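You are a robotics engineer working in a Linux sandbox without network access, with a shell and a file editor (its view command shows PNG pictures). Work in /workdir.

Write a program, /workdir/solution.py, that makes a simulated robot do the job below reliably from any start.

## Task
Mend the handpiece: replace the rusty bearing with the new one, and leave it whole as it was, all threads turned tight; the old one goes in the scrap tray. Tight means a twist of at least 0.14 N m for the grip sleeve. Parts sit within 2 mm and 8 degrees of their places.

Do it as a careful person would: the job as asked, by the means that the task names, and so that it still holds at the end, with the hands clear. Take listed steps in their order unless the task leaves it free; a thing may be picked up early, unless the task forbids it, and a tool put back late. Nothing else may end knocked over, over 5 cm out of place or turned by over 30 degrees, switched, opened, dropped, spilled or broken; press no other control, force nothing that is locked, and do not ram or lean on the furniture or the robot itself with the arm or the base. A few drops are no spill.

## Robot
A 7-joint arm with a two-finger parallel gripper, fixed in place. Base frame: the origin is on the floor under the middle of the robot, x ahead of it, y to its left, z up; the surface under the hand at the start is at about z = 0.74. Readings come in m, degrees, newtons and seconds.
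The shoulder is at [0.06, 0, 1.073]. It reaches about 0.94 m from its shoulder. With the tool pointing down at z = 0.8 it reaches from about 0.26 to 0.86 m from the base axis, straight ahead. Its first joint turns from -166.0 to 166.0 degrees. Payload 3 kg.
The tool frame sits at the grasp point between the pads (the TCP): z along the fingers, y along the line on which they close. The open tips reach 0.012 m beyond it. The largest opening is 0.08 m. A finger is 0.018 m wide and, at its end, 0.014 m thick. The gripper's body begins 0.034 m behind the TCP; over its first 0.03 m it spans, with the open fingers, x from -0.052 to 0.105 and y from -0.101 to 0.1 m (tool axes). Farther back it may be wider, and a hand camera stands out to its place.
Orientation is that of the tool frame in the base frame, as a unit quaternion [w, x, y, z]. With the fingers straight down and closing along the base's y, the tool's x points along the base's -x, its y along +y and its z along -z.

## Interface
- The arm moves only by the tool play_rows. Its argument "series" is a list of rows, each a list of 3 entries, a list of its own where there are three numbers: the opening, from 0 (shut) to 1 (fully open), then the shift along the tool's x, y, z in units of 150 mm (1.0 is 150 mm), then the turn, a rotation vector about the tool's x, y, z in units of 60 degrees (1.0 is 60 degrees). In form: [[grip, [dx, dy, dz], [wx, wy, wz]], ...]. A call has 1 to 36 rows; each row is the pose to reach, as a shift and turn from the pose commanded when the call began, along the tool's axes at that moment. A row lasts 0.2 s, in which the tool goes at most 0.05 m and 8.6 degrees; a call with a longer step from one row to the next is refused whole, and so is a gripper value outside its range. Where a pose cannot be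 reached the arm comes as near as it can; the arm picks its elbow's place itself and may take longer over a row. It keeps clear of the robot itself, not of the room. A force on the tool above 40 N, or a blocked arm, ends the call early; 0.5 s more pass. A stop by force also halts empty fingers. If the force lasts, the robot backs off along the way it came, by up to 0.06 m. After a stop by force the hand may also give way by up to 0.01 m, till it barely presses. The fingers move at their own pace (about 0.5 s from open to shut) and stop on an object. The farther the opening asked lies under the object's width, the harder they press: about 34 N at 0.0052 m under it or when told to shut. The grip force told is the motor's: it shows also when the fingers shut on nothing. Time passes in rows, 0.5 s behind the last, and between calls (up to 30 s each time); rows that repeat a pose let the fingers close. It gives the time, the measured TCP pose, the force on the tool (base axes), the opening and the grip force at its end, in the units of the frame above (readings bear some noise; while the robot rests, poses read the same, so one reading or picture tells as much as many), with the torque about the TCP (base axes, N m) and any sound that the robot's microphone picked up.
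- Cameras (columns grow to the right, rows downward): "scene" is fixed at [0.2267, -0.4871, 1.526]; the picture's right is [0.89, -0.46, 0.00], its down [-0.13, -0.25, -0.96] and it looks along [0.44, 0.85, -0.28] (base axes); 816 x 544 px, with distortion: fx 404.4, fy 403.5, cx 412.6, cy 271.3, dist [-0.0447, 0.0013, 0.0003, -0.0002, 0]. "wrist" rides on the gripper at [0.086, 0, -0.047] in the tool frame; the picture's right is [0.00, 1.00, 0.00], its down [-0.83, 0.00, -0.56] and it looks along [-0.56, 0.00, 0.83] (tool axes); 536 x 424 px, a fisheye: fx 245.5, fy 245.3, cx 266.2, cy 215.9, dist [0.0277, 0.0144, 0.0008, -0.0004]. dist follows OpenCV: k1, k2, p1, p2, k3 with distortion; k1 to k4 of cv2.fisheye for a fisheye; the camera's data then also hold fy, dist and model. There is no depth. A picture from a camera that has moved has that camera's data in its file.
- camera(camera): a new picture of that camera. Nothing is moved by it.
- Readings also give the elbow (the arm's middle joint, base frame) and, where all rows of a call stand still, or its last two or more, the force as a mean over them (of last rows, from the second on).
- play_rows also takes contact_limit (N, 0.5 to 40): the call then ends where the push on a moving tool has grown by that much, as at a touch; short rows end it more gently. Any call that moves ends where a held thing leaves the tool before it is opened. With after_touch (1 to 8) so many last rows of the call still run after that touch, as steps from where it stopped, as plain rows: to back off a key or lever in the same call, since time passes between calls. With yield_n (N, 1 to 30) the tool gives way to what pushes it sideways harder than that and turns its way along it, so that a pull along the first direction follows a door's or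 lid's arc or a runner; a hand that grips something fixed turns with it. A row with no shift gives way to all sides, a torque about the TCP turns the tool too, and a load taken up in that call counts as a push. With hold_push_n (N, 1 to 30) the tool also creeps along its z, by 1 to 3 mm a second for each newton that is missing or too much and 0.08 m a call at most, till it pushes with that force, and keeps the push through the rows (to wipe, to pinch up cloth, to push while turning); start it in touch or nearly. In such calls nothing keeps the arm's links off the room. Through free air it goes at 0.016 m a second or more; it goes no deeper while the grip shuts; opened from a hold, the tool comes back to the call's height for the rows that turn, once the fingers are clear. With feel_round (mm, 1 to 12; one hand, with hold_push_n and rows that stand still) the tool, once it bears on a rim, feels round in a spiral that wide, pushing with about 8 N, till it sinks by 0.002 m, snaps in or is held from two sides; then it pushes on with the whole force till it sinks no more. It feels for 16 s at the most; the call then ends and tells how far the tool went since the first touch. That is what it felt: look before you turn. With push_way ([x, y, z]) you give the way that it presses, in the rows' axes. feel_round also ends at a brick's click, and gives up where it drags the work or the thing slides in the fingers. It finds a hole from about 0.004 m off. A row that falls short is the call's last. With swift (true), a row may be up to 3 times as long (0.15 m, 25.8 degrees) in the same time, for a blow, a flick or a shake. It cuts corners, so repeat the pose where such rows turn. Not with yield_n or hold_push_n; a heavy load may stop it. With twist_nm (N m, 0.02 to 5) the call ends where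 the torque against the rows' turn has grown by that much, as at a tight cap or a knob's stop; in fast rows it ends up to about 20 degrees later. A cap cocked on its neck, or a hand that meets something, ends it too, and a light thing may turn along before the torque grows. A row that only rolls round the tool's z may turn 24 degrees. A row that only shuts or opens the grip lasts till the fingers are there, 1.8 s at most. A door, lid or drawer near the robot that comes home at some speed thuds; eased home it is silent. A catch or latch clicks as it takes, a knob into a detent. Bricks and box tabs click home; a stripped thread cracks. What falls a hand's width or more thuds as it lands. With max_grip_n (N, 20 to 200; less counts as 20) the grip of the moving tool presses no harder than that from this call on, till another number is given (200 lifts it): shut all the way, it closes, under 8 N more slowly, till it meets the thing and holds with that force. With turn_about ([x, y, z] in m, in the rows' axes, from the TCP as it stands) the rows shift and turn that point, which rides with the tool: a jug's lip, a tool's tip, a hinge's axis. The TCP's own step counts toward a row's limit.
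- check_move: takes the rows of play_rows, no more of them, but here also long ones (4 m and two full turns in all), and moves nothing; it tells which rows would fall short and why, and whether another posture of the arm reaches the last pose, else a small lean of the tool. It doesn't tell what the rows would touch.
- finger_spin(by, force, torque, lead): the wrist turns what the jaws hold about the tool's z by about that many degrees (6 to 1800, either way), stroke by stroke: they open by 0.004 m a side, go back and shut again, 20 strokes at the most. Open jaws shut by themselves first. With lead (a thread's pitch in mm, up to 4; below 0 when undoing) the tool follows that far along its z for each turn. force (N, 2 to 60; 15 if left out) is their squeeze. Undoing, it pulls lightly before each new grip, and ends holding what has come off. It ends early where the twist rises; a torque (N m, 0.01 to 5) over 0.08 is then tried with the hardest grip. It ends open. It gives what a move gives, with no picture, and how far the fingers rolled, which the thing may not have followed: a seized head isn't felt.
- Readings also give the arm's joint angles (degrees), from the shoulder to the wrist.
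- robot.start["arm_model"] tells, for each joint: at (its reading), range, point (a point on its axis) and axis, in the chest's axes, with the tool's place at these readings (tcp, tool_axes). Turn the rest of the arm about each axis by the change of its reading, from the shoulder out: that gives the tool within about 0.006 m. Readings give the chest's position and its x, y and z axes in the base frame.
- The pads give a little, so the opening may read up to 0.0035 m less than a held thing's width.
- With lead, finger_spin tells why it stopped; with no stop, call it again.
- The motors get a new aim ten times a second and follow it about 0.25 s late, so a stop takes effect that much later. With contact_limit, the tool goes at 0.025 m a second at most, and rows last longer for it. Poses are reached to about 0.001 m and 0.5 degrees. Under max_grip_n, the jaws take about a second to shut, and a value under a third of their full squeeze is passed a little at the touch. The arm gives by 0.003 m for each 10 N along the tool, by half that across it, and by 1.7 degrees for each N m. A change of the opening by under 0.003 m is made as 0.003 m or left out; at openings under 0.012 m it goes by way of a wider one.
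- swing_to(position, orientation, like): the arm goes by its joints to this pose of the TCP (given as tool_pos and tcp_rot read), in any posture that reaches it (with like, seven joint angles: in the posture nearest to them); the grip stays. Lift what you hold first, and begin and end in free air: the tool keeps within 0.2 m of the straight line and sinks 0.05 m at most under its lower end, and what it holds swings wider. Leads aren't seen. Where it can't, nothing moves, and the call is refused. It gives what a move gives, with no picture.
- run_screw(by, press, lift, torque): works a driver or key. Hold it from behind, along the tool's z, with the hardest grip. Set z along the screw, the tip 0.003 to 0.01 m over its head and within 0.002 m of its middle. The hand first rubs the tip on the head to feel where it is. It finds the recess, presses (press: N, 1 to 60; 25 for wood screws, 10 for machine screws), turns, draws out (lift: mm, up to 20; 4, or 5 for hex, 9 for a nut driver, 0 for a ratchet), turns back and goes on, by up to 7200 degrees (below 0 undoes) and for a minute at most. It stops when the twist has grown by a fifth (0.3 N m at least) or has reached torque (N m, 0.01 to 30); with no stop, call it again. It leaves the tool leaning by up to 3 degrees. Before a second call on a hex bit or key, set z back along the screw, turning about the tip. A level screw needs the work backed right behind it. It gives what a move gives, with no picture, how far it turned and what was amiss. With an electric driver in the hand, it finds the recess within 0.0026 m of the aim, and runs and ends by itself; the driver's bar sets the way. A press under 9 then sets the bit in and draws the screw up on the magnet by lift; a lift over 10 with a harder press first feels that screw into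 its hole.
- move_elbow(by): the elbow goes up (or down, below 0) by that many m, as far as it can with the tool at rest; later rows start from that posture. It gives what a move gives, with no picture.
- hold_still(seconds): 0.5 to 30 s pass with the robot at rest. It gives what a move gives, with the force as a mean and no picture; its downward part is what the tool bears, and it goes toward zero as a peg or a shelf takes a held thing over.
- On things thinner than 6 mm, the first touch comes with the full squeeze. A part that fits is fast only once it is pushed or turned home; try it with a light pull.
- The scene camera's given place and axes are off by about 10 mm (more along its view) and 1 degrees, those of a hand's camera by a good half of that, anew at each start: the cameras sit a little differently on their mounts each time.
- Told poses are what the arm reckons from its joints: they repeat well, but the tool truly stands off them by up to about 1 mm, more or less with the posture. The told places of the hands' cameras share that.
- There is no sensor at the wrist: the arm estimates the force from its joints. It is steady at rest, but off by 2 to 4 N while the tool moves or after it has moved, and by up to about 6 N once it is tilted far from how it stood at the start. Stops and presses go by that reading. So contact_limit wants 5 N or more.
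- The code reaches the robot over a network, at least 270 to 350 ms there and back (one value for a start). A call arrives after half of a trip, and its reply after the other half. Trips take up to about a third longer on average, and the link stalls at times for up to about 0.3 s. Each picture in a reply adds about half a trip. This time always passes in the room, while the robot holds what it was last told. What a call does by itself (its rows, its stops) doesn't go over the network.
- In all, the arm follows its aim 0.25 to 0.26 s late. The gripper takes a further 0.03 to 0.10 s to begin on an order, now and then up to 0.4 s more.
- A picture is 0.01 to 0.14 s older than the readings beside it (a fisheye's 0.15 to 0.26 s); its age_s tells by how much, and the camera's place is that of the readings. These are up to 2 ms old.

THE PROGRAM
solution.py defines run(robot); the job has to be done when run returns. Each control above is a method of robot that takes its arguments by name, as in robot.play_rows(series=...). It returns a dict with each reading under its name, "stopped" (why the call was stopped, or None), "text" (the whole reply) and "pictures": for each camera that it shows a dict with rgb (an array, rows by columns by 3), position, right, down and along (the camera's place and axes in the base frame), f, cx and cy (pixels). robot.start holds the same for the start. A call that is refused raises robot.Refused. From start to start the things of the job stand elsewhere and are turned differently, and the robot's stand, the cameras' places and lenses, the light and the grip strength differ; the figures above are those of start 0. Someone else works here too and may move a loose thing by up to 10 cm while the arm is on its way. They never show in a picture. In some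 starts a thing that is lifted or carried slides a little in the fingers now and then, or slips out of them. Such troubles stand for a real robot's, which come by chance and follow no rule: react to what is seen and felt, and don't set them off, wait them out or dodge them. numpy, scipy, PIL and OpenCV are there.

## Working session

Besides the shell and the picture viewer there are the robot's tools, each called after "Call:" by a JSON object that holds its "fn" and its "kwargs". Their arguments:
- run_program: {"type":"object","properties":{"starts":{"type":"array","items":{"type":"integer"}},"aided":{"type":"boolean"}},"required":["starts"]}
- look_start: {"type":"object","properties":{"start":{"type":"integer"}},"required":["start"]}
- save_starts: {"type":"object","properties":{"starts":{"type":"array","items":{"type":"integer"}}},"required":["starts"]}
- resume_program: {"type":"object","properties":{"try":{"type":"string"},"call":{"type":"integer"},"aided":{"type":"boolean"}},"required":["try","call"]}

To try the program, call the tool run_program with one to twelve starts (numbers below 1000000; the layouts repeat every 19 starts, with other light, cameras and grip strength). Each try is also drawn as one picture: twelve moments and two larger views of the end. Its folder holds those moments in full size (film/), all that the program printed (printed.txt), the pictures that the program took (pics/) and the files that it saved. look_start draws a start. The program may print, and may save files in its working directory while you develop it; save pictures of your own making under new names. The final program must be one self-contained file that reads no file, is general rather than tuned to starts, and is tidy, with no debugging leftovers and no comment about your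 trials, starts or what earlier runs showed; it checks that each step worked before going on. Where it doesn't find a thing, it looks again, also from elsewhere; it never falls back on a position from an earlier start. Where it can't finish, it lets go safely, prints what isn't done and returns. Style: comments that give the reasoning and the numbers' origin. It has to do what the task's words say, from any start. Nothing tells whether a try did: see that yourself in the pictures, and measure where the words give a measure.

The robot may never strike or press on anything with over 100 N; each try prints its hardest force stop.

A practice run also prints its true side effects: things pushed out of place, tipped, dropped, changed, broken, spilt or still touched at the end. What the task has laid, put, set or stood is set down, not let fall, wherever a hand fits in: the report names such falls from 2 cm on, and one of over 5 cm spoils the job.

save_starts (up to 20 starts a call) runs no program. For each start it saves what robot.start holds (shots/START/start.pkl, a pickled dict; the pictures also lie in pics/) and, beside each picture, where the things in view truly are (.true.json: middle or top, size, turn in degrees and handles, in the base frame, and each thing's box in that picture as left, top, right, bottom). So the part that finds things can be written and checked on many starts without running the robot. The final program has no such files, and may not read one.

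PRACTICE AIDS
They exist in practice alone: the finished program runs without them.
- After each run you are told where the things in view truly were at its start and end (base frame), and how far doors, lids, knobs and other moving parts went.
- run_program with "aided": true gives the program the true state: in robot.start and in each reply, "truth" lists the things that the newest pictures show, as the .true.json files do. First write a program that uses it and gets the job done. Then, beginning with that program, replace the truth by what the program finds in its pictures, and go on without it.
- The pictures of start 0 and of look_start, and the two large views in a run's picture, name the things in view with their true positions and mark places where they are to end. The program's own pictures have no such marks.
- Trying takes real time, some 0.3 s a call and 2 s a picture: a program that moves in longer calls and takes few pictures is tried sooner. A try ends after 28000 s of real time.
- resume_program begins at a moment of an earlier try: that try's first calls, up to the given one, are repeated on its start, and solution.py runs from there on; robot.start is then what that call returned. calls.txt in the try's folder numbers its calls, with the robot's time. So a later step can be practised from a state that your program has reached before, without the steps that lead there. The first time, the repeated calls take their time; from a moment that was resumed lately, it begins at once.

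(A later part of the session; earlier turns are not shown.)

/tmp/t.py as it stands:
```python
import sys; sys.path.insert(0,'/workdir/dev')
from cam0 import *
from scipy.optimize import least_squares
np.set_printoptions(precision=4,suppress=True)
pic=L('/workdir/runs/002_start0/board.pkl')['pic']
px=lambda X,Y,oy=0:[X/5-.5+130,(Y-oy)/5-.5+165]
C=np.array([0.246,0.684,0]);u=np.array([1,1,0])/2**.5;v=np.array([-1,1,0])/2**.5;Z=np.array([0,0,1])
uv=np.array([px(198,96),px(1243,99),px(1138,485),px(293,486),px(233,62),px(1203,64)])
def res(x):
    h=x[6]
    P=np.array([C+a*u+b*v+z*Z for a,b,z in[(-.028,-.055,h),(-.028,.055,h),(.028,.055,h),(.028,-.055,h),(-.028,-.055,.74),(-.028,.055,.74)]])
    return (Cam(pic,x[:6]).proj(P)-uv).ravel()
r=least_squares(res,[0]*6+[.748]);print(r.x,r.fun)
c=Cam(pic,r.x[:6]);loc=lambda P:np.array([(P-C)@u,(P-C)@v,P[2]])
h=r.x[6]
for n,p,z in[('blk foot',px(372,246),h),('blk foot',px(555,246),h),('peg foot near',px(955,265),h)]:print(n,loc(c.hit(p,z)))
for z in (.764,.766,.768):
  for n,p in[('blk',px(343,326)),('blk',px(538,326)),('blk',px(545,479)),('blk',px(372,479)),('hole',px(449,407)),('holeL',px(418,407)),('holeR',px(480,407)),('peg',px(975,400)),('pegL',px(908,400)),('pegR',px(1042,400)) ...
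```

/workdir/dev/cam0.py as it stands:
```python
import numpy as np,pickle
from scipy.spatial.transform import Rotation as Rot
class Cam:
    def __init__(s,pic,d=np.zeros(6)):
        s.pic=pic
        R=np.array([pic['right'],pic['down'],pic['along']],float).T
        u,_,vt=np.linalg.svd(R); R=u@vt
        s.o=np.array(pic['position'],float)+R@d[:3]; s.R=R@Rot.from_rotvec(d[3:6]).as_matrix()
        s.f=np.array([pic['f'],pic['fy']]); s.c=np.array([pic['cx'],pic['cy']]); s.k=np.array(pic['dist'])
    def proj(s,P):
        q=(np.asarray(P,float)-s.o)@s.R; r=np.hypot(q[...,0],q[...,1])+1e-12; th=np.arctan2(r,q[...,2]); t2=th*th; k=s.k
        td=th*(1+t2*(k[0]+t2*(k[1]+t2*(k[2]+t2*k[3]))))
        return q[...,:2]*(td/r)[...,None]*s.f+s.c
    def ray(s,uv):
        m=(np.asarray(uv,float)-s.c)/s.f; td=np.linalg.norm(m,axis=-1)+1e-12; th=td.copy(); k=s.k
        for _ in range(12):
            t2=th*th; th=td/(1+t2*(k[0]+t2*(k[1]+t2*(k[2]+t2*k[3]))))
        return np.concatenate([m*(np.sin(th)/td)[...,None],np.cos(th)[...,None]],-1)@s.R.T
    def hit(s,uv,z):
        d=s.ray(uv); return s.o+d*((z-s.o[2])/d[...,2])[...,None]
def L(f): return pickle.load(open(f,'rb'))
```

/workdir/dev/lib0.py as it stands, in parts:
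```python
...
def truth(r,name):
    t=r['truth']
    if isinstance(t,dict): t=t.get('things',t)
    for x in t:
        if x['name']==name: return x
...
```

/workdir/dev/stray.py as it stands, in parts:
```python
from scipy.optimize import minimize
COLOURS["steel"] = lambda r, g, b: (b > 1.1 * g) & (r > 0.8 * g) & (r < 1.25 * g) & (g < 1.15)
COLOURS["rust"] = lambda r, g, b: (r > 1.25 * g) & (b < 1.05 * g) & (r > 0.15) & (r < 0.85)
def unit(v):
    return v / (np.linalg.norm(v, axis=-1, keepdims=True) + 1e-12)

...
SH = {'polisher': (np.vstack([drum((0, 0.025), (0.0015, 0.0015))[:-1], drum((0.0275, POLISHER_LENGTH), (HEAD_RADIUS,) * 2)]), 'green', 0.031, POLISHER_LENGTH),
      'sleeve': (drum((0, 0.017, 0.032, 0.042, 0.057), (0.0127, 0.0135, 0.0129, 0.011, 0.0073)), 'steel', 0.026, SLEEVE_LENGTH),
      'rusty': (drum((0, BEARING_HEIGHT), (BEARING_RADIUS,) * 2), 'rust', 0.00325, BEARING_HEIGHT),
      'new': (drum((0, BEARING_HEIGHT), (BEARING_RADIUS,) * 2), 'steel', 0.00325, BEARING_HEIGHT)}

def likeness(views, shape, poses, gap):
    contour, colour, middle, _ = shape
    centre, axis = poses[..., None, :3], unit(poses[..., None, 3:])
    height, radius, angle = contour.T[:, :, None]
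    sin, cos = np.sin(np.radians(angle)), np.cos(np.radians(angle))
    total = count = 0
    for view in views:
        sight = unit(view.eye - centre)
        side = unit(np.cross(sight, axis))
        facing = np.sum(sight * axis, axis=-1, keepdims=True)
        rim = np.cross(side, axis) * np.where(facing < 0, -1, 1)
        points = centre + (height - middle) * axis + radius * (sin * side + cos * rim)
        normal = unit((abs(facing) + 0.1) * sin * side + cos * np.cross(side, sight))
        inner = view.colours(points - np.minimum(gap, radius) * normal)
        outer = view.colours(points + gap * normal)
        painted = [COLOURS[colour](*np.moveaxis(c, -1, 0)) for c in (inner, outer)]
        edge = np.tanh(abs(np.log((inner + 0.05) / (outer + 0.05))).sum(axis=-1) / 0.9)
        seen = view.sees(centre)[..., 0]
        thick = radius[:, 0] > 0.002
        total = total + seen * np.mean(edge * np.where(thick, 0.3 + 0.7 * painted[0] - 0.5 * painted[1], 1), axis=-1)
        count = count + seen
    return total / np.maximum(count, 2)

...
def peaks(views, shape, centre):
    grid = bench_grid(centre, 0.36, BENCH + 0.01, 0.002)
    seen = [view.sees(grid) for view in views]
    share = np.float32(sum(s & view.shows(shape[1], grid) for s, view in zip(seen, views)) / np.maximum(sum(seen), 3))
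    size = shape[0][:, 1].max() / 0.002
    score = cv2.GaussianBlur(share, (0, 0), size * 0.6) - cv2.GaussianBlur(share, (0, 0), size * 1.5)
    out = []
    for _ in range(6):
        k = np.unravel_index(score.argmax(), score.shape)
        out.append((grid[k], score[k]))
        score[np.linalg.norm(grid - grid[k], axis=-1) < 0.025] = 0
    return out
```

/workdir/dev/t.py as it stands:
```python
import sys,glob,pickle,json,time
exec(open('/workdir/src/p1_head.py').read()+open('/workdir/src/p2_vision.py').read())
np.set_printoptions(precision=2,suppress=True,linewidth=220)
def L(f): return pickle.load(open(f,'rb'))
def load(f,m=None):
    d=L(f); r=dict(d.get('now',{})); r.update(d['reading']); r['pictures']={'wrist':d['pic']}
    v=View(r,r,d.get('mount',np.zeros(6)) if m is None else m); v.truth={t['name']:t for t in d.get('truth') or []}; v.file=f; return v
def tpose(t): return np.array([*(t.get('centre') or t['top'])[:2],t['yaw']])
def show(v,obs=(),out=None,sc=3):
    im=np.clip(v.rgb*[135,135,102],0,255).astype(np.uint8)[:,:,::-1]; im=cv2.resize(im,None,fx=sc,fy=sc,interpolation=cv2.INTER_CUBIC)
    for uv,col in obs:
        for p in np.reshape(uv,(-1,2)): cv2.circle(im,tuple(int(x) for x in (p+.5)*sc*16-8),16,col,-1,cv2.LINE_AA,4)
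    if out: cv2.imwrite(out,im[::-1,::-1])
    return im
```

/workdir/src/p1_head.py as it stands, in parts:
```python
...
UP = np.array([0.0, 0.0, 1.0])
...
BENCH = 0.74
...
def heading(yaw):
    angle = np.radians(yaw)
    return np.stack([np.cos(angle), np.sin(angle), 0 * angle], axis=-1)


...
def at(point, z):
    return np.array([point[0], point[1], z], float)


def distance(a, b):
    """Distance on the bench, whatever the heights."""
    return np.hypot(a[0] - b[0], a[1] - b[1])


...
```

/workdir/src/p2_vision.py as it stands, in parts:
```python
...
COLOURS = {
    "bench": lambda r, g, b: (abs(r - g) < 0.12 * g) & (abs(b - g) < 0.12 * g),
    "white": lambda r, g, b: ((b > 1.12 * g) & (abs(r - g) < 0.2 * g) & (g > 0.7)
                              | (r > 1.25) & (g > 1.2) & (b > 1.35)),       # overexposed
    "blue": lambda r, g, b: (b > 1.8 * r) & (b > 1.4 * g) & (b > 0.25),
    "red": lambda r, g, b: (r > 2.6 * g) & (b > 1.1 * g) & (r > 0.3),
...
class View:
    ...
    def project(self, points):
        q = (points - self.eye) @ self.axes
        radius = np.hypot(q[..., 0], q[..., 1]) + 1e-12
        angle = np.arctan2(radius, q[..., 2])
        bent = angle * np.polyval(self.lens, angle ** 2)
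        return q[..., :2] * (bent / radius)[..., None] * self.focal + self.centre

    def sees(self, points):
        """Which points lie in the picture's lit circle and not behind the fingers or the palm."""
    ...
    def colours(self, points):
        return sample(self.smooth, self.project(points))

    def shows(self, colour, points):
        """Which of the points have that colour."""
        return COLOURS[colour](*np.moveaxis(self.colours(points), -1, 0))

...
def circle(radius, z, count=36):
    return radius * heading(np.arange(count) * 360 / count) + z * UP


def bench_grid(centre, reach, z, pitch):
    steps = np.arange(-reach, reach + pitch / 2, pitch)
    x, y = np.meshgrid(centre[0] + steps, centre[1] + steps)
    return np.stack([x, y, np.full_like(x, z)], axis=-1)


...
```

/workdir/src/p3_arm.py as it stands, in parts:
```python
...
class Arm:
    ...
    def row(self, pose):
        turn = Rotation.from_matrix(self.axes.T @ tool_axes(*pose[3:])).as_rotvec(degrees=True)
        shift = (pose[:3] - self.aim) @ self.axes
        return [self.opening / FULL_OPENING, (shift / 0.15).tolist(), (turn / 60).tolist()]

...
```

```bash
cd /workdir && python3 - <<'E'
s=open('dev/stray.py').read()
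s=s[:s.index("def likeness")]
s+='''
def contrast(a, b):
    """How unlike two colours are, from 0 to 1. Hue counts most, as shadows change only brightness."""
    ratio = np.log((a + 0.05) / (b + 0.05))
    light = ratio.mean(axis=-1, keepdims=True)
    return np.tanh((abs(light[..., 0]) / 0.6 + abs(ratio - light).sum(axis=-1) / 0.25) ** 2)

def likeness(pairs, shape, poses, gap):
    contour, colour, middle, _ = shape
    centre, axis = poses[..., None, :3], unit(poses[..., None, 3:])
    height, radius, angle = contour.T[:, :, None]
    sin, cos = np.sin(np.radians(angle)), np.cos(np.radians(angle))
    total = count = 0
    for old, new in pairs:
        sight = unit(new.eye - centre)
        side = unit(np.cross(sight, axis))
        facing = np.sum(sight * axis, axis=-1, keepdims=True)
        rim = np.cross(side, axis) * np.where(facing < 0, -1, 1)
        points = centre + (height - middle) * axis + radius * (sin * side + cos * rim)
        normal = unit((abs(facing) + 0.1) * sin * side + cos * np.cross(side, sight))
        inner, outer = points - np.minimum(gap, radius) * normal, points + gap * normal
        within, without = new.colours(inner), new.colours(outer)
        seen = new.sees(centre)[..., 0]
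        total = total + seen * np.mean(SCORE(contrast(within, old.colours(inner)), contrast(without, old.colours(outer)), contrast(within, without)), axis=-1)
        count = count + seen
    return total / np.maximum(count, 3)
SCORE=lambda a,b,c: a*(c+1-b)/2

def fit_stray(pairs, shape, centre):
    flat = shape[3] < 0.01
    axes = [np.cos(np.radians(rise)) * heading(yaw) + np.sin(np.radians(rise)) * UP
            for rise in ((0, 90) if flat else (-90, -6, 15, 45, 90)) for yaw in range(0, 360, 360 if abs(rise) == 90 else 20)]
    shifts = np.mgrid[-2:3, -2:3, -1:2].reshape(3, -1).T * ([0.002,0.002,0.005] if flat else [0.004, 0.004, 0.005])
    poses = np.concatenate(np.broadcast_arrays((centre + shifts)[:, None], np.array(axes)), axis=-1).reshape(-1, 6)
    rng = np.random.default_rng(0)
    for spread, gap in ((1, 0.003), (1,0.003), (0.7, 0.002), (0.5, 0.002), (0.3, 0.0015), (0.2, 0.0015), (0.1, 0.0015), (0.05, 0.0015)):
        best = poses[np.argsort(-likeness(pairs, shape, poses, gap))[:20]]
        poses = np.vstack([best, np.repeat(best, 20, 0) + spread * rng.normal(0, [0.003] * 3 + [0.15] * 3, (400, 6))])
    return best[0, :3], unit(best[0, 3:]), likeness(pairs, shape, best[:1], 0.0015)[0]

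def peaks(pairs, shape, centre):
    grid = bench_grid(centre, 0.36, BENCH + 0.012, 0.002)
    seen = [new.sees(grid) for _, new in pairs]
    fresh = [s * new.shows(shape[1], grid) * contrast(new.colours(grid), old.colours(grid)) for s, (old, new) in zip(seen, pairs)]
    share = np.float32(sum(fresh) / np.maximum(sum(seen), 3))
    score = cv2.GaussianBlur(share, (0, 0), shape[0][:, 1].max() / 0.003)
    out = []
    for _ in range(4):
        k = np.unravel_index(score.argmax(), score.shape)
        out.append((grid[k], score[k]))
        score[np.linalg.norm(grid - grid[k], axis=-1) < 0.025] = 0
    return out
'''
open('dev/stray.py','w').write(s)
E
cat > /tmp/e.py <<'E'
exec(open('/workdir/dev/t.py').read()); exec(open('/workdir/dev/stray.py').read())
from multiprocessing import Pool
def one(r):
    A=sorted(glob.glob(f'/workdir/runs/027_start{r}/[0-9]*.pkl')); F=A[-6:]; d=L(F[0]); home=d['home']
    O=[load(f,d['mount']) for f in A if 'calibrate' in f and 'hunt' not in f][:6]; N=[load(f) for f in F]; PV=list(zip(O,N)); row=[]; txt=''
    for k,nm in enumerate(SH):
        t=[t for v in N for n,t in v.truth.items() if nm in n]; t=t[0] if t else dict(centre=[0,0,0],tilt=0,yaw=0); c=np.array(t['centre']); sh=SH[nm]
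        t0=time.time(); P=peaks(PV,sh,home); R=[fit_stray(PV,sh,p) for p,s in P[:3]]
        cen,ax,sc=max(R,key=lambda x:x[2])
        txt+=f"{r} {nm} {[(round(distance(p,c)*1e3),round(float(s),2)) for p,s in P]} {[(round(distance(x[0],c)*1e3),round(float(x[2]),2)) for x in R]} err {np.round((cen+(sh[3]/2-sh[2])*ax-c)*1e3,1)} tilt {round(np.degrees(np.arccos(ax[2])))} {t['tilt']} {round(time.time()-t0)}s\n"
        for v in sorted(N,key=lambda v:np.linalg.norm(v.eye-cen)+1-v.sees(cen))[:2]:
            n=np.cross(ax,[.3,.5,.1]); n=unit(n); m=np.cross(ax,n); a=np.radians(np.arange(0,360,30))[:,None]
            pts=np.vstack([cen+(h-sh[2])*ax+rr*(np.cos(a)*n+np.sin(a)*m) for h,rr in {(h,rr) for h,rr,an in sh[0] if an not in(90,270)}])
            im=show(v,[(v.project(pts),(0,255,255))],sc=3); p=v.project(cen)*3
            row.append(cv2.resize(np.ascontiguousarray(cv2.getRectSubPix(im,(220,220),tuple(map(float,p)))[::-1,::-1]),(160,160),interpolation=cv2.INTER_AREA))
    return np.hstack(row),txt
cv2.setNumThreads(1)
R=Pool(6).map(one,(237,259,15,110,2,13))
print(''.join(t for _,t in R))
cv2.imwrite('/tmp/m.png',np.vstack([r for r,_ in R]))
E
nproc; OMP_NUM_THREADS=1 python3 /tmp/e.py 2>&1 | sed 's/np.float64//g'
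```

```text
2
237 polisher [(13, 0.6), (437, 0.02), (459, 0.02), (38, 0.01)] [(16, 0.59), (435, 0.09), (456, 0.1)] err [ 1.3 -8.8 -5.5] tilt 41 90 9s
237 sleeve [(145, 0.36), (26, 0.33), (2, 0.33), (446, 0.23)] [(136, 0.32), (9, 0.5), (4, 0.54)] err [-2.5 -1.6  6.9] tilt 78 96 11s
237 rusty [(2, 0.39), (61, 0.06), (67, 0.06), (144, 0.03)] [(0, 0.8), (69, 0.24), (73, 0.29)] err [-0.4 -0.3 -0.3] tilt 98 90 5s
237 new [(5, 0.63), (174, 0.44), (135, 0.4), (329, 0.39)] [(1, 0.89), (166, 0.45), (142, 0.42)] err [-0.5 -0.3  1.6] tilt 3 0 5s
259 polisher [(14, 0.52), (506, 0.01), (532, 0.0), (481, 0.0)] [(11, 0.6), (522, 0.05), (533, 0.09)] err [-3.2  1.5 -3.7] tilt 36 90 9s
259 sleeve [(21, 0.65), (7, 0.48), (20, 0.28), (86, 0.23)] [(3, 0.51), (3, 0.51), (3, 0.51)] err [0.4 0.5 0.3] tilt 100 96 11s
259 rusty [(5, 0.53), (40, 0.13), (61, 0.06), (55, 0.06)] [(1, 0.86), (52, 0.26), (69, 0.21)] err [-0.9  0.3  1. ] tilt 42 0 5s
259 new [(37, 0.83), (32, 0.6), (11, 0.44), (109, 0.29)] [(43, 0.44), (30, 0.46), (4, 0.48)] err [ 3.7 -0.7  3.2] tilt 32 90 5s
15 polisher [(693, 0.47), (676, 0.0), (707, 0.0), (669, 0.0)] [(692, 0.57), (692, 0.55), (694, 0.57)] err [342.3 608.6 747. ] tilt 35 0 9s
15 sleeve [(722, 0.53), (729, 0.49), (791, 0.45), (718, 0.23)] [(722, 0.43), (722, 0.42), (792, 0.33)] err [414.2 590.6 753.8] tilt 98 0 11s
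15 rusty [(915, 0.56), (761, 0.13), (778, 0.09), (770, 0.04)] [(926, 0.82), (769, 0.43), (781, 0.35)] err [730.3 569.2 743.2] tilt 3 0 5s
15 new [(791, 0.75), (719, 0.65), (732, 0.59), (719, 0.39)] [(794, 0.85), (717, 0.42), (729, 0.38)] err [426.9 669.3 745.4] tilt 43 0 5s
110 polisher [(20, 0.53), (43, 0.01), (14, 0.01), (25, 0.0)] [(11, 0.57), (27, 0.48), (11, 0.57)] err [-11.6  13.9  -7.4] tilt 47 90 10s
110 sleeve [(14, 0.48), (12, 0.47), (194, 0.36), (39, 0.25)] [(3, 0.41), (3, 0.42), (197, 0.24)] err [-0.3  0.1 -1. ] tilt 91 88 11s
110 rusty [(5, 0.51), (38, 0.08), (78, 0.08), (40, 0.03)] [(2, 0.71), (33, 0.42), (87, 0.32)] err [ 0.  -1.9  2.1] tilt 44 0 5s
110 new [(6, 0.65), (215, 0.58), (180, 0.57), (149, 0.35)] [(2, 0.7), (220, 0.45), (182, 0.33)] err [ 0.4 -1.6 -0.5] tilt 78 90 5s
2 polisher [(14, 0.48), (432, 0.05), (408, 0.04), (419, 0.03)] [(15, 0.68), (427, 0.12), (412, 0.13)] err [ 1.8  0.9 -0.2] tilt 98 90 9s
2 sleeve [(6, 0.66), (20, 0.49), (75, 0.44), (30, 0.25)] [(3, 0.51), (4, 0.5), (77, 0.32)] err [1.2 0.  0.3] tilt 111 112 11s
2 rusty [(3, 0.45), (166, 0.08), (185, 0.08), (154, 0.06)] [(2, 0.9), (172, 0.32), (194, 0.26)] err [1.7 0.9 0.9] tilt 100 90 5s
2 new [(73, 0.83), (3, 0.74), (88, 0.6), (63, 0.38)] [(75, 0.48), (0, 0.85), (91, 0.49)] err [ 0.5 -0.1  3.1] tilt 14 180 5s
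13 polisher [(18, 0.44), (380, 0.08), (388, 0.06), (421, 0.06)] [(11, 0.52), (384, 0.15), (405, 0.16)] err [-3.  15.8 -6.2] tilt 45 90 9s
13 sleeve [(22, 0.63), (14, 0.51), (74, 0.22), (99, 0.21)] [(3, 0.38), (3, 0.41), (73, 0.22)] err [0.  0.4 0.5] tilt 83 87 11s
13 rusty [(3, 0.51), (71, 0.06), (98, 0.05), (69, 0.03)] [(1, 0.68), (64, 0.31), (86, 0.35)] err [-1.1 -0.6  1.7] tilt 27 0 5s
13 new [(105, 0.77), (60, 0.64), (84, 0.36), (83, 0.36)] [(102, 0.35), (56, 0.4), (63, 0.32)] err [  23.2   50.9 -103.4] tilt 104 0 5s
```

View /tmp/m.png

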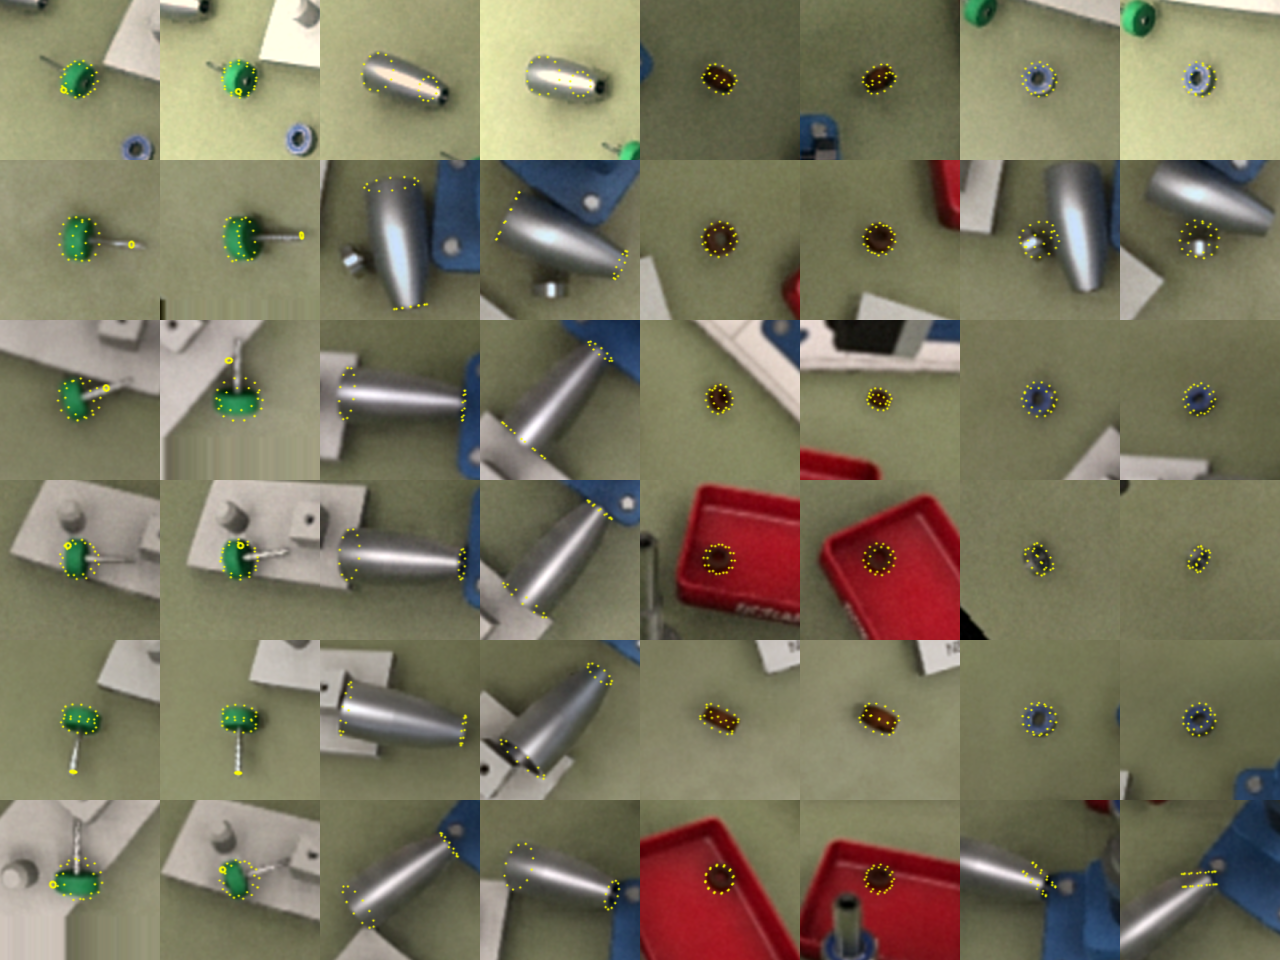

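```bash
cd /workdir && python3 - <<'E'
s=open('dev/stray.py').read()
i=s.index("def likeness"); j=s.index("def peaks")
s=s[:i]+'''
REST={'green':(90,73.6,180,0),'steel':(96,0),'flat':(0,90)}
def likeness(views, shape, poses, gap):
    contour, colour, middle, length = shape
    centre, axis = poses[..., None, :3], unit(poses[..., None, 3:])
    height, radius, angle = contour.T[:, :, None]
    sin, cos = np.sin(np.radians(angle)), np.cos(np.radians(angle))
    spine = centre + (height - middle) * axis
    total = 0
    for view in views:
        sight = unit(view.eye - centre)
        side = unit(np.cross(sight, axis))
        facing = np.sum(sight * axis, axis=-1, keepdims=True)
        rim = np.cross(side, axis) * np.where(facing < 0, -1, 1)
        points = spine + radius * (sin * side + cos * rim)
        normal = unit((abs(facing) + 0.1) * sin * side + cos * np.cross(side, sight))
        inner, outer = view.colours(points - np.minimum(gap, radius) * normal), view.colours(points + gap * normal)
        painted = [COLOURS[colour](*np.moveaxis(c, -1, 0)) for c in (inner, outer)]
        edge = contrast(inner, outer) * (0.3 + 0.7 * painted[0]) * (1 - 0.7 * painted[1])
        thin = radius[:, 0] < 0.002
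        if thin.any():
            other = view.colours(2 * spine - points - gap * normal)
            ridge = np.minimum(contrast(inner, outer, 2), contrast(inner, other, 2)) * ~painted[0]
            edge = np.where(thin, ridge, edge)
        total = total + np.mean(edge, axis=-1)
    lowest = np.min(spine[..., 2] - radius[:, 0] * np.hypot(axis[..., 0], axis[..., 1]), axis=-1)
    tilt = np.degrees(np.arccos(axis[..., 2]))
    odd = np.min(abs((np.minimum(tilt,180-tilt) if length<0.01 else tilt) - REST['flat' if length<0.01 else colour]), axis=-1)
    return total / len(views) - 30 * np.maximum(0, BENCH - lowest) - PRI * np.minimum(odd, 25)
PRI=0.003
def contrast(a, b, gain=1):
    ratio = np.log((a + 0.05) / (b + 0.05))
    light = ratio.mean(axis=-1, keepdims=True)
    return np.tanh(gain * (abs(light[..., 0]) / 0.8 + abs(ratio - light).sum(axis=-1) / 0.5))

def fit_stray(views, shape, centre):
    flat = shape[3] < 0.01
    axes = [np.sin(np.radians(tilt)) * heading(yaw) + np.cos(np.radians(tilt)) * UP
            for tilt in REST['flat' if flat else shape[1]] for yaw in range(0, 360, 360 if tilt % 180 == 0 else 12)]
    rng = np.random.default_rng(0)
    shifts = rng.uniform(-1, 1, (4000, 3)) * [0.005+shape[3]/6, 0.005+shape[3]/6, 0.01]
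    pick = rng.integers(len(axes), size=4000)
    poses = np.hstack([centre + shifts, np.array(axes)[pick]])
    poses[:400,3:]=UP; poses[400:600,3:]=-UP
    for spread, gap in ((1, 0.003), (1,0.003), (0.7, 0.002), (0.7, 0.002), (0.5, 0.002), (0.3, 0.0015), (0.2, 0.0012), (0.1, 0.0012), (0.05, 0.0012)):
        best = poses[np.argsort(-likeness(views, shape, poses, gap))[:40]]
        poses = np.vstack([best, np.repeat(best, 20, 0) + spread * rng.normal(0, [0.002] * 3 + [0.1] * 3, (800, 6))])
    return best[0, :3], unit(best[0, 3:]), likeness(views, shape, best[:1], 0.0012)[0]

'''+s[j:]
open('dev/stray.py','w').write(s)
E
cat > /tmp/f.py <<'E'
exec(open('/workdir/dev/t.py').read()); exec(open('/workdir/dev/stray.py').read())
from multiprocessing import Pool
def one(r):
    A=sorted(glob.glob(f'/workdir/runs/{r}/[0-9]*.pkl')); row=[]; txt=''; rng=np.random.default_rng(1)
    for k,nm in enumerate(SH):
        N=[load(f) for f in (A[-8:][2*k:2*k+2] if r[:3]=='020' else A[-6:])]; sh=SH[nm]
        t=[t for v in N for n,t in v.truth.items() if nm in n][0]; c=np.array(t['centre'])
        if c[2]>0.8: row+=[row[0]*0]; continue
        N=sorted(N,key=lambda v:np.linalg.norm(v.eye-c)+1-v.sees(c))[:4]
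        p=at(c+rng.normal(0,0.003,3),BENCH+0.012)
        if k==0:
            g=bench_grid(c,0.03,BENCH+0.012,0.002); p=g[sum(v.shows('green',g) for v in N)>=len(N)/2].mean(0)
        cen,ax,sc=fit_stray(N,sh,p)
        txt+=f"{r} {nm} {sc:.2f} err {np.round((cen+(sh[3]/2-sh[2])*ax-c)*1e3,1)} tilt {round(np.degrees(np.arccos(ax[2])))} {t['tilt']}\n"
        for v in N[:1]:
            n=np.cross(ax,[.3,.5,.1]); n=unit(n); m=np.cross(ax,n); a=np.radians(np.arange(0,360,30))[:,None]
            pts=np.vstack([cen+(h-sh[2])*ax+rr*(np.cos(a)*n+np.sin(a)*m) for h,rr in {(h,rr) for h,rr,an in sh[0] if an not in(90,270)}])
            im=show(v,[(v.project(pts),(0,255,255))],sc=3); p=v.project(cen)*3
            row.append(cv2.resize(np.ascontiguousarray(cv2.getRectSubPix(im,(220,220),tuple(map(float,p)))[::-1,::-1]),(140,140),interpolation=cv2.INTER_AREA))
    return np.vstack(row),txt
cv2.setNumThreads(1)
R=Pool(2).map(one,[f'020_start{r}' for r in(0,7,9,13)]+[f'027_start{r}' for r in(237,259,110,2,13)])
print(''.join(t for _,t in R))
cv2.imwrite('/tmp/m.png',np.hstack([r for r,_ in R]))
E
OMP_NUM_THREADS=1 python3 /tmp/f.py 2>&1 | sed 's/_start/:/;s/  */ /g' | paste - - - -
```

```text
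020:0 polisher 0.61 err [ 1.9 0.5 -1.8] tilt 73 72	020:0 sleeve 0.42 err [1.7 1.1 2. ] tilt 101 96	020:0 rusty 0.89 err [0.3 0.5 0.3] tilt 1 0	020:0 new 0.76 err [ 1.5 -0.9 3.6] tilt 180 180
020:7 polisher 0.85 err [-1.4 -0.2 1.3] tilt 90 90	020:7 sleeve 0.29 err [1. 0.7 0.6] tilt 101 96	020:7 rusty 0.81 err [-1.3 -0.6 2.9] tilt 11 0	020:7 new 0.26 err [-0.7 -0.5 2.3] tilt 91 90
020:9 polisher 0.56 err [-0.4 -0.6 -0.2] tilt 177 180	020:9 sleeve 0.25 err [-0.9 -0.9 0.4] tilt 97 96	020:9 rusty 0.72 err [ 0.1 -1. 1.3] tilt 169 0	020:13 polisher 0.73 err [-12.3 -3.8 17.6] tilt 160 51
020:13 sleeve 0.29 err [-14.3 1.3 0.7] tilt 93 94	020:13 rusty 0.68 err [ 0.3 0.2 -0.5] tilt 88 90	020:13 new 0.71 err [0.5 0.7 2.8] tilt 1 180	027:237 polisher 0.45 err [-0.8 0.2 -0.2] tilt 90 90
027:237 sleeve 0.22 err [-3.5 0.8 2.7] tilt 86 96	027:237 rusty 0.47 err [-2.3 -0.6 0.5] tilt 90 90	027:237 new 0.49 err [-0.7 -0.4 2. ] tilt 14 0	027:259 polisher 0.59 err [-0.9 -0.4 -2.7] tilt 78 90
027:259 sleeve 0.33 err [ 0.3 -0.1 0.1] tilt 95 96	027:259 rusty 0.56 err [-0.1 0.6 1.1] tilt 179 0	027:259 new 0.31 err [ 6.5 -9. 14.8] tilt 89 90	027:110 polisher 0.48 err [ 0.7 0.5 -2.6] tilt 75 90
027:110 sleeve 0.23 err [1.4 0.9 8.2] tilt 96 88	027:110 rusty 0.51 err [-1.8 -1.6 3.8] tilt 93 0	027:110 new 0.35 err [ 0.7 -1.6 2. ] tilt 90 90	027:2 polisher 0.65 err [ 0.3 0.5 -0.2] tilt 86 90
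027:2 sleeve 0.24 err [ 4.4 5.7 -4.7] tilt 96 112	027:2 rusty 0.74 err [1.1 0.5 0.5] tilt 93 90	027:2 new 0.69 err [0.6 0.1 2.3] tilt 1 180	027:13 polisher 0.48 err [ 1.8 0.6 -0.3] tilt 85 90
027:13 sleeve 0.23 err [0.4 0.5 0.6] tilt 88 87	027:13 rusty 0.54 err [ 0.9 -1.5 1.6] tilt 91 0		
```

View /tmp/m.png

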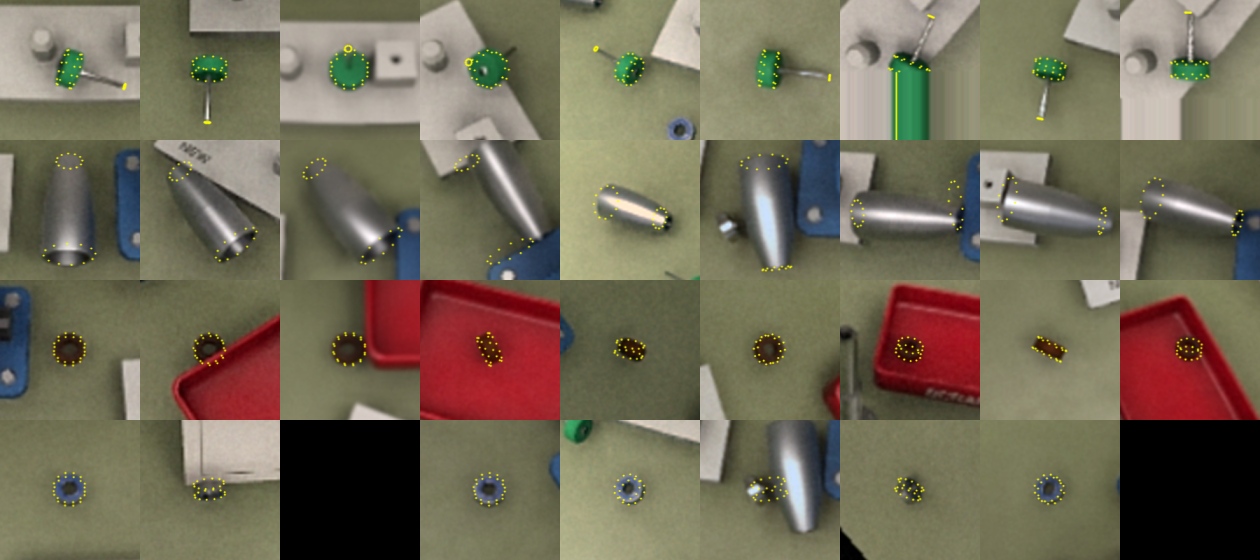

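```bash
cd /workdir && cp dev/stray.py dev/stray_b.py && python3 - <<'E'
s=open('dev/stray.py').read()
s=s.replace("    for view in views:\n        sight","    for old, view in views:\n        sight")
i=s.index("        inner, outer = view.colours"); j=s.index("    lowest =")
s=s[:i]+'''        places = points - np.minimum(gap, radius) * normal, points + gap * normal
        inner, outer = (view.colours(p) for p in places)
        new_inner, new_outer = (contrast(c, old.colours(p), 2) ** 2 for c, p in zip((inner, outer), places))
        edge = new_inner * (contrast(inner, outer, 1.5) + 1 - new_outer) / 2
        if colour == 'green':
            thin = radius[:, 0] < 0.002
            edge = edge * (COLOURS[colour](*np.moveaxis(inner, -1, 0)) != thin) * (1 + thin)
        total = total + np.mean(edge, axis=-1)
'''+s[j:]
s=s.replace("- 30 * np.maximum(0, BENCH - lowest)","- 20 * abs(np.minimum(lowest - BENCH, 0.003))")
s=s.replace("contrast(new.colours(grid), old.colours(grid))","contrast(new.colours(grid), old.colours(grid), 2) ** 2").replace(" & (g < 1.15)","")
open('dev/stray.py','w').write(s)
s=open('/tmp/e.py').read()
s=s.replace("R=[fit_stray(PV,sh,p) for p,s in P[:3]]","R=[fit_stray([w for w in PV if w[1].sees(p+circle(0.03,0)).all()] or PV,sh,p) for p,s in P[:3] if s>P[0][1]/3]").replace("Pool(6)","Pool(2)")
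s=s.replace(" {[(round(distance(p,c)*1e3),round(float(s),2)) for p,s in P]}","").replace("[:2]:\n","[:1]:\n").replace("np.hstack(row)","np.vstack(row)").replace("np.vstack([r for","np.hstack([r for")
open('/tmp/e.py','w').write(s)
E
OMP_NUM_THREADS=1 python3 /tmp/e.py 2>&1 | sed 's/np.float64//g;s/  */ /g'
```

```text
237 polisher [(13, 0.37)] err [-1. 0.3 -0.5] tilt 90 90 2s
237 sleeve [(3, 0.45), (3, 0.45), (15, 0.35)] err [-1. -0.6 0.1] tilt 96 96 3s
237 rusty [(1, 0.69)] err [-0.9 -0.7 0.5] tilt 90 90 1s
237 new [(159, 0.36), (175, 0.36), (120, 0.33)] err [-58.8 164.6 5.6] tilt 90 0 2s
259 polisher [(16, 0.43)] err [-2.5 1.1 -3.4] tilt 73 90 1s
259 sleeve [(3, 0.4), (3, 0.4), (4, 0.32)] err [0.1 0.4 0.1] tilt 95 96 4s
259 rusty [(1, 0.72)] err [-0.4 0.3 0.3] tilt 0 0 1s
259 new [(37, 0.33), (28, 0.34), (44, 0.38)] err [43.7 5.3 0.5] tilt 90 90 2s
15 polisher [(694, 0.51)] err [345.9 607.1 749.4] tilt 89 0 2s
15 sleeve [(722, 0.36), (722, 0.36), (764, 0.19)] err [414. 591.1 753.1] tilt 96 0 4s
15 rusty [(926, 0.65)] err [730.3 569.2 743.3] tilt 180 0 1s
15 new [(726, 0.33), (717, 0.36), (795, 0.65)] err [427.1 670.5 743.4] tilt 0 0 2s
110 polisher [(18, 0.52)] err [-3.6 11.5 -0.2] tilt 155 90 2s
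110 sleeve [(3, 0.36), (2, 0.36), (3, 0.36)] err [-0.2 -0.4 -0.9] tilt 96 88 4s
110 rusty [(2, 0.57)] err [-0.1 -2.4 1.5] tilt 89 0 1s
110 new [(185, 0.31), (218, 0.37), (2, 0.53)] err [ 0.1 -2.2 0.5] tilt 90 90 2s
2 polisher [(14, 0.61)] err [ 0.6 0.7 -0.6] tilt 88 90 1s
2 sleeve [(4, 0.37), (5, 0.36), (5, 0.36)] err [ 2. 0.9 -2.2] tilt 108 112 4s
2 rusty [(2, 0.8)] err [1.6 0.7 0.6] tilt 92 90 1s
2 new [(78, 0.26), (2, 0.67), (91, 0.36)] err [1.6 0.5 0.6] tilt 2 180 2s
13 polisher [(13, 0.46)] err [-0.4 9.5 -0.9] tilt 166 90 2s
13 sleeve [(3, 0.33), (3, 0.33), (148, 0.08)] err [ 1.1 0.6 -1.9] tilt 95 87 4s
13 rusty [(1, 0.59)] err [-1. -0.6 1.5] tilt 90 0 1s
13 new [(104, 0.25), (59, 0.33), (91, 0.28)] err [ 23.1 53.9 -112.5] tilt 90 0 2s
```

View /tmp/m.png

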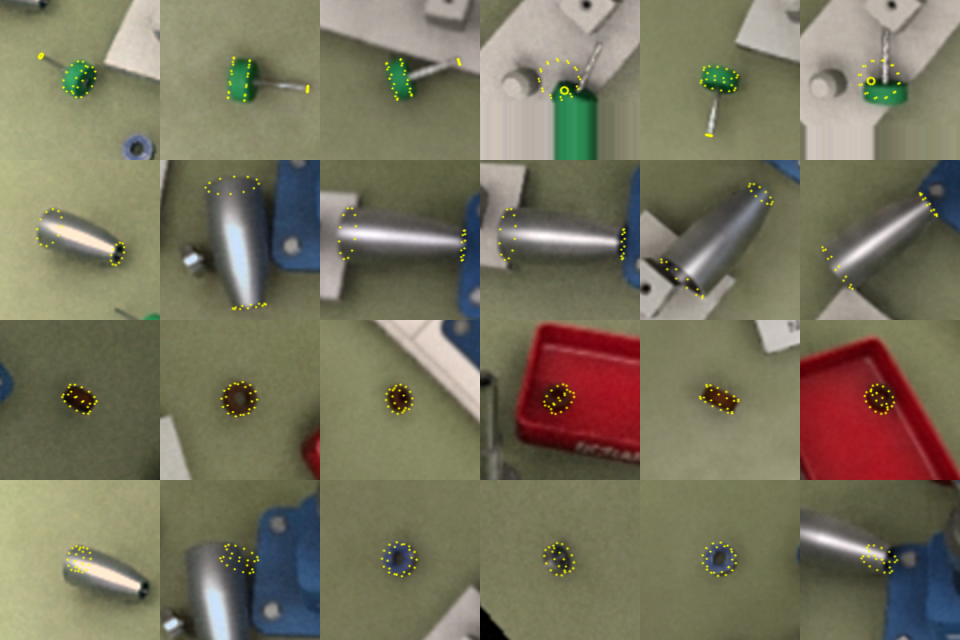

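```bash
cd /workdir && python3 - <<'E'
s=open('dev/stray.py').read()
i=s.index("        new_inner, new_outer"); j=s.index("        total = total + np.mean(edge")
s=s[:i]+'''        painted = [COLOURS[colour](*np.moveaxis(c, -1, 0)) for c in (inner, outer)]
        new_inner, new_outer = (contrast(c, old.colours(p), 2) ** 2 * (1 if colour == 'steel' else m) for c, p, m in zip((inner, outer), places, painted))
        edge = new_inner * (contrast(inner, outer, 1.5) + 1 - new_outer) / 2
        if colour == 'green':
            other = view.colours(2 * spine - places[1])
            ridge = np.minimum(contrast(inner, outer, 3), contrast(inner, other, 3)) * ~painted[0]
            edge = np.where(radius[:, 0] < 0.002, ridge, edge)
'''+s[j:]
s=s.replace("    score = cv2.GaussianBlur(share, (0, 0), shape[0][:, 1].max() / 0.003)\n","    size = shape[0][:, 1].max() / 0.003\n    score = cv2.GaussianBlur(share, (0, 0), size) - cv2.GaussianBlur(share, (0, 0), 2 * size)\n").replace("range(4)","range(6)")
s=s.replace("- 20 * abs(np.minimum(lowest - BENCH, 0.003))","- 20 * abs(np.minimum(lowest - BENCH, 0.002))")
open('dev/stray.py','w').write(s)
s=open('/tmp/e.py').read()
s=s.replace("P[:3]","P").replace("circle(0.03,0)","circle(0.02,0)").replace("{[(round(distance(x[0],c)*1e3),round(float(x[2]),2)) for x in R]}","{[(round(distance(x[0],c)*1e3),round(float(x[2])*100)) for x in R]}")
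open('/tmp/e.py','w').write(s)
E
OMP_NUM_THREADS=1 python3 /tmp/e.py 2>&1 | sed 's/np.float64//g;s/  */ /g;s/, /,/g' | grep -v '^15'
```

```text
237 polisher [(13,47)] err [-1.1 0.5 0.6] tilt 94 90 2s
237 sleeve [(3,45),(3,45),(118,26),(451,11),(3,42)] err [-1. -1. 0.1] tilt 96 96 5s
237 rusty [(3,46)] err [-2.8 -0.8 0.6] tilt 89 90 1s
237 new [(1,68),(325,35),(175,36),(120,31),(155,34)] err [-0.8 0.3 0.4] tilt 180 0 2s
259 polisher [(14,64)] err [-1. -0.7 -2.9] tilt 77 90 2s
259 sleeve [(3,40),(3,40),(176,11)] err [0. 0.5 0.1] tilt 95 96 4s
259 rusty [(1,49)] err [-1.3 -0.1 1.6] tilt 21 0 1s
259 new [(28,34),(194,33),(44,38),(0,40)] err [0.1 0.3 0.5] tilt 90 90 3s
110 polisher [(14,47)] err [ 0.2 2.2 -4.7] tilt 71 90 2s
110 sleeve [(2,36),(2,36),(168,13),(136,9),(2,35),(78,22)] err [-0.2 -0.3 -0.9] tilt 96 88 7s
110 rusty [(3,44)] err [ 0.7 -2.4 1.9] tilt 101 0 1s
110 new [(2,52),(218,37),(185,31),(336,28),(149,58)] err [ -53.4 -139.2 12.9] tilt 90 90 3s
2 polisher [(14,66)] err [ 0.5 1.6 -1.5] tilt 83 90 2s
2 sleeve [(4,37),(65,18),(4,37),(242,7)] err [ 1.5 0.9 -1.2] tilt 110 112 5s
2 rusty [(2,67)] err [1.9 1.5 0.7] tilt 92 90 1s
2 new [(2,67),(75,32),(255,32),(78,26),(88,40),(186,25)] err [1.5 0.5 0.4] tilt 1 180 3s
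13 polisher [(19,51)] err [-12.2 0.8 -13.1] tilt 72 90 2s
13 sleeve [(4,33),(4,33),(148,8),(86,18)] err [ 1.1 0.7 -1.9] tilt 94 87 5s
13 rusty [(2,50)] err [ 1.2 -1.8 1.5] tilt 90 0 1s
13 new [(58,33),(104,27),(91,30),(171,59)] err [-21.6 169.5 -99.2] tilt 89 0 3s
```

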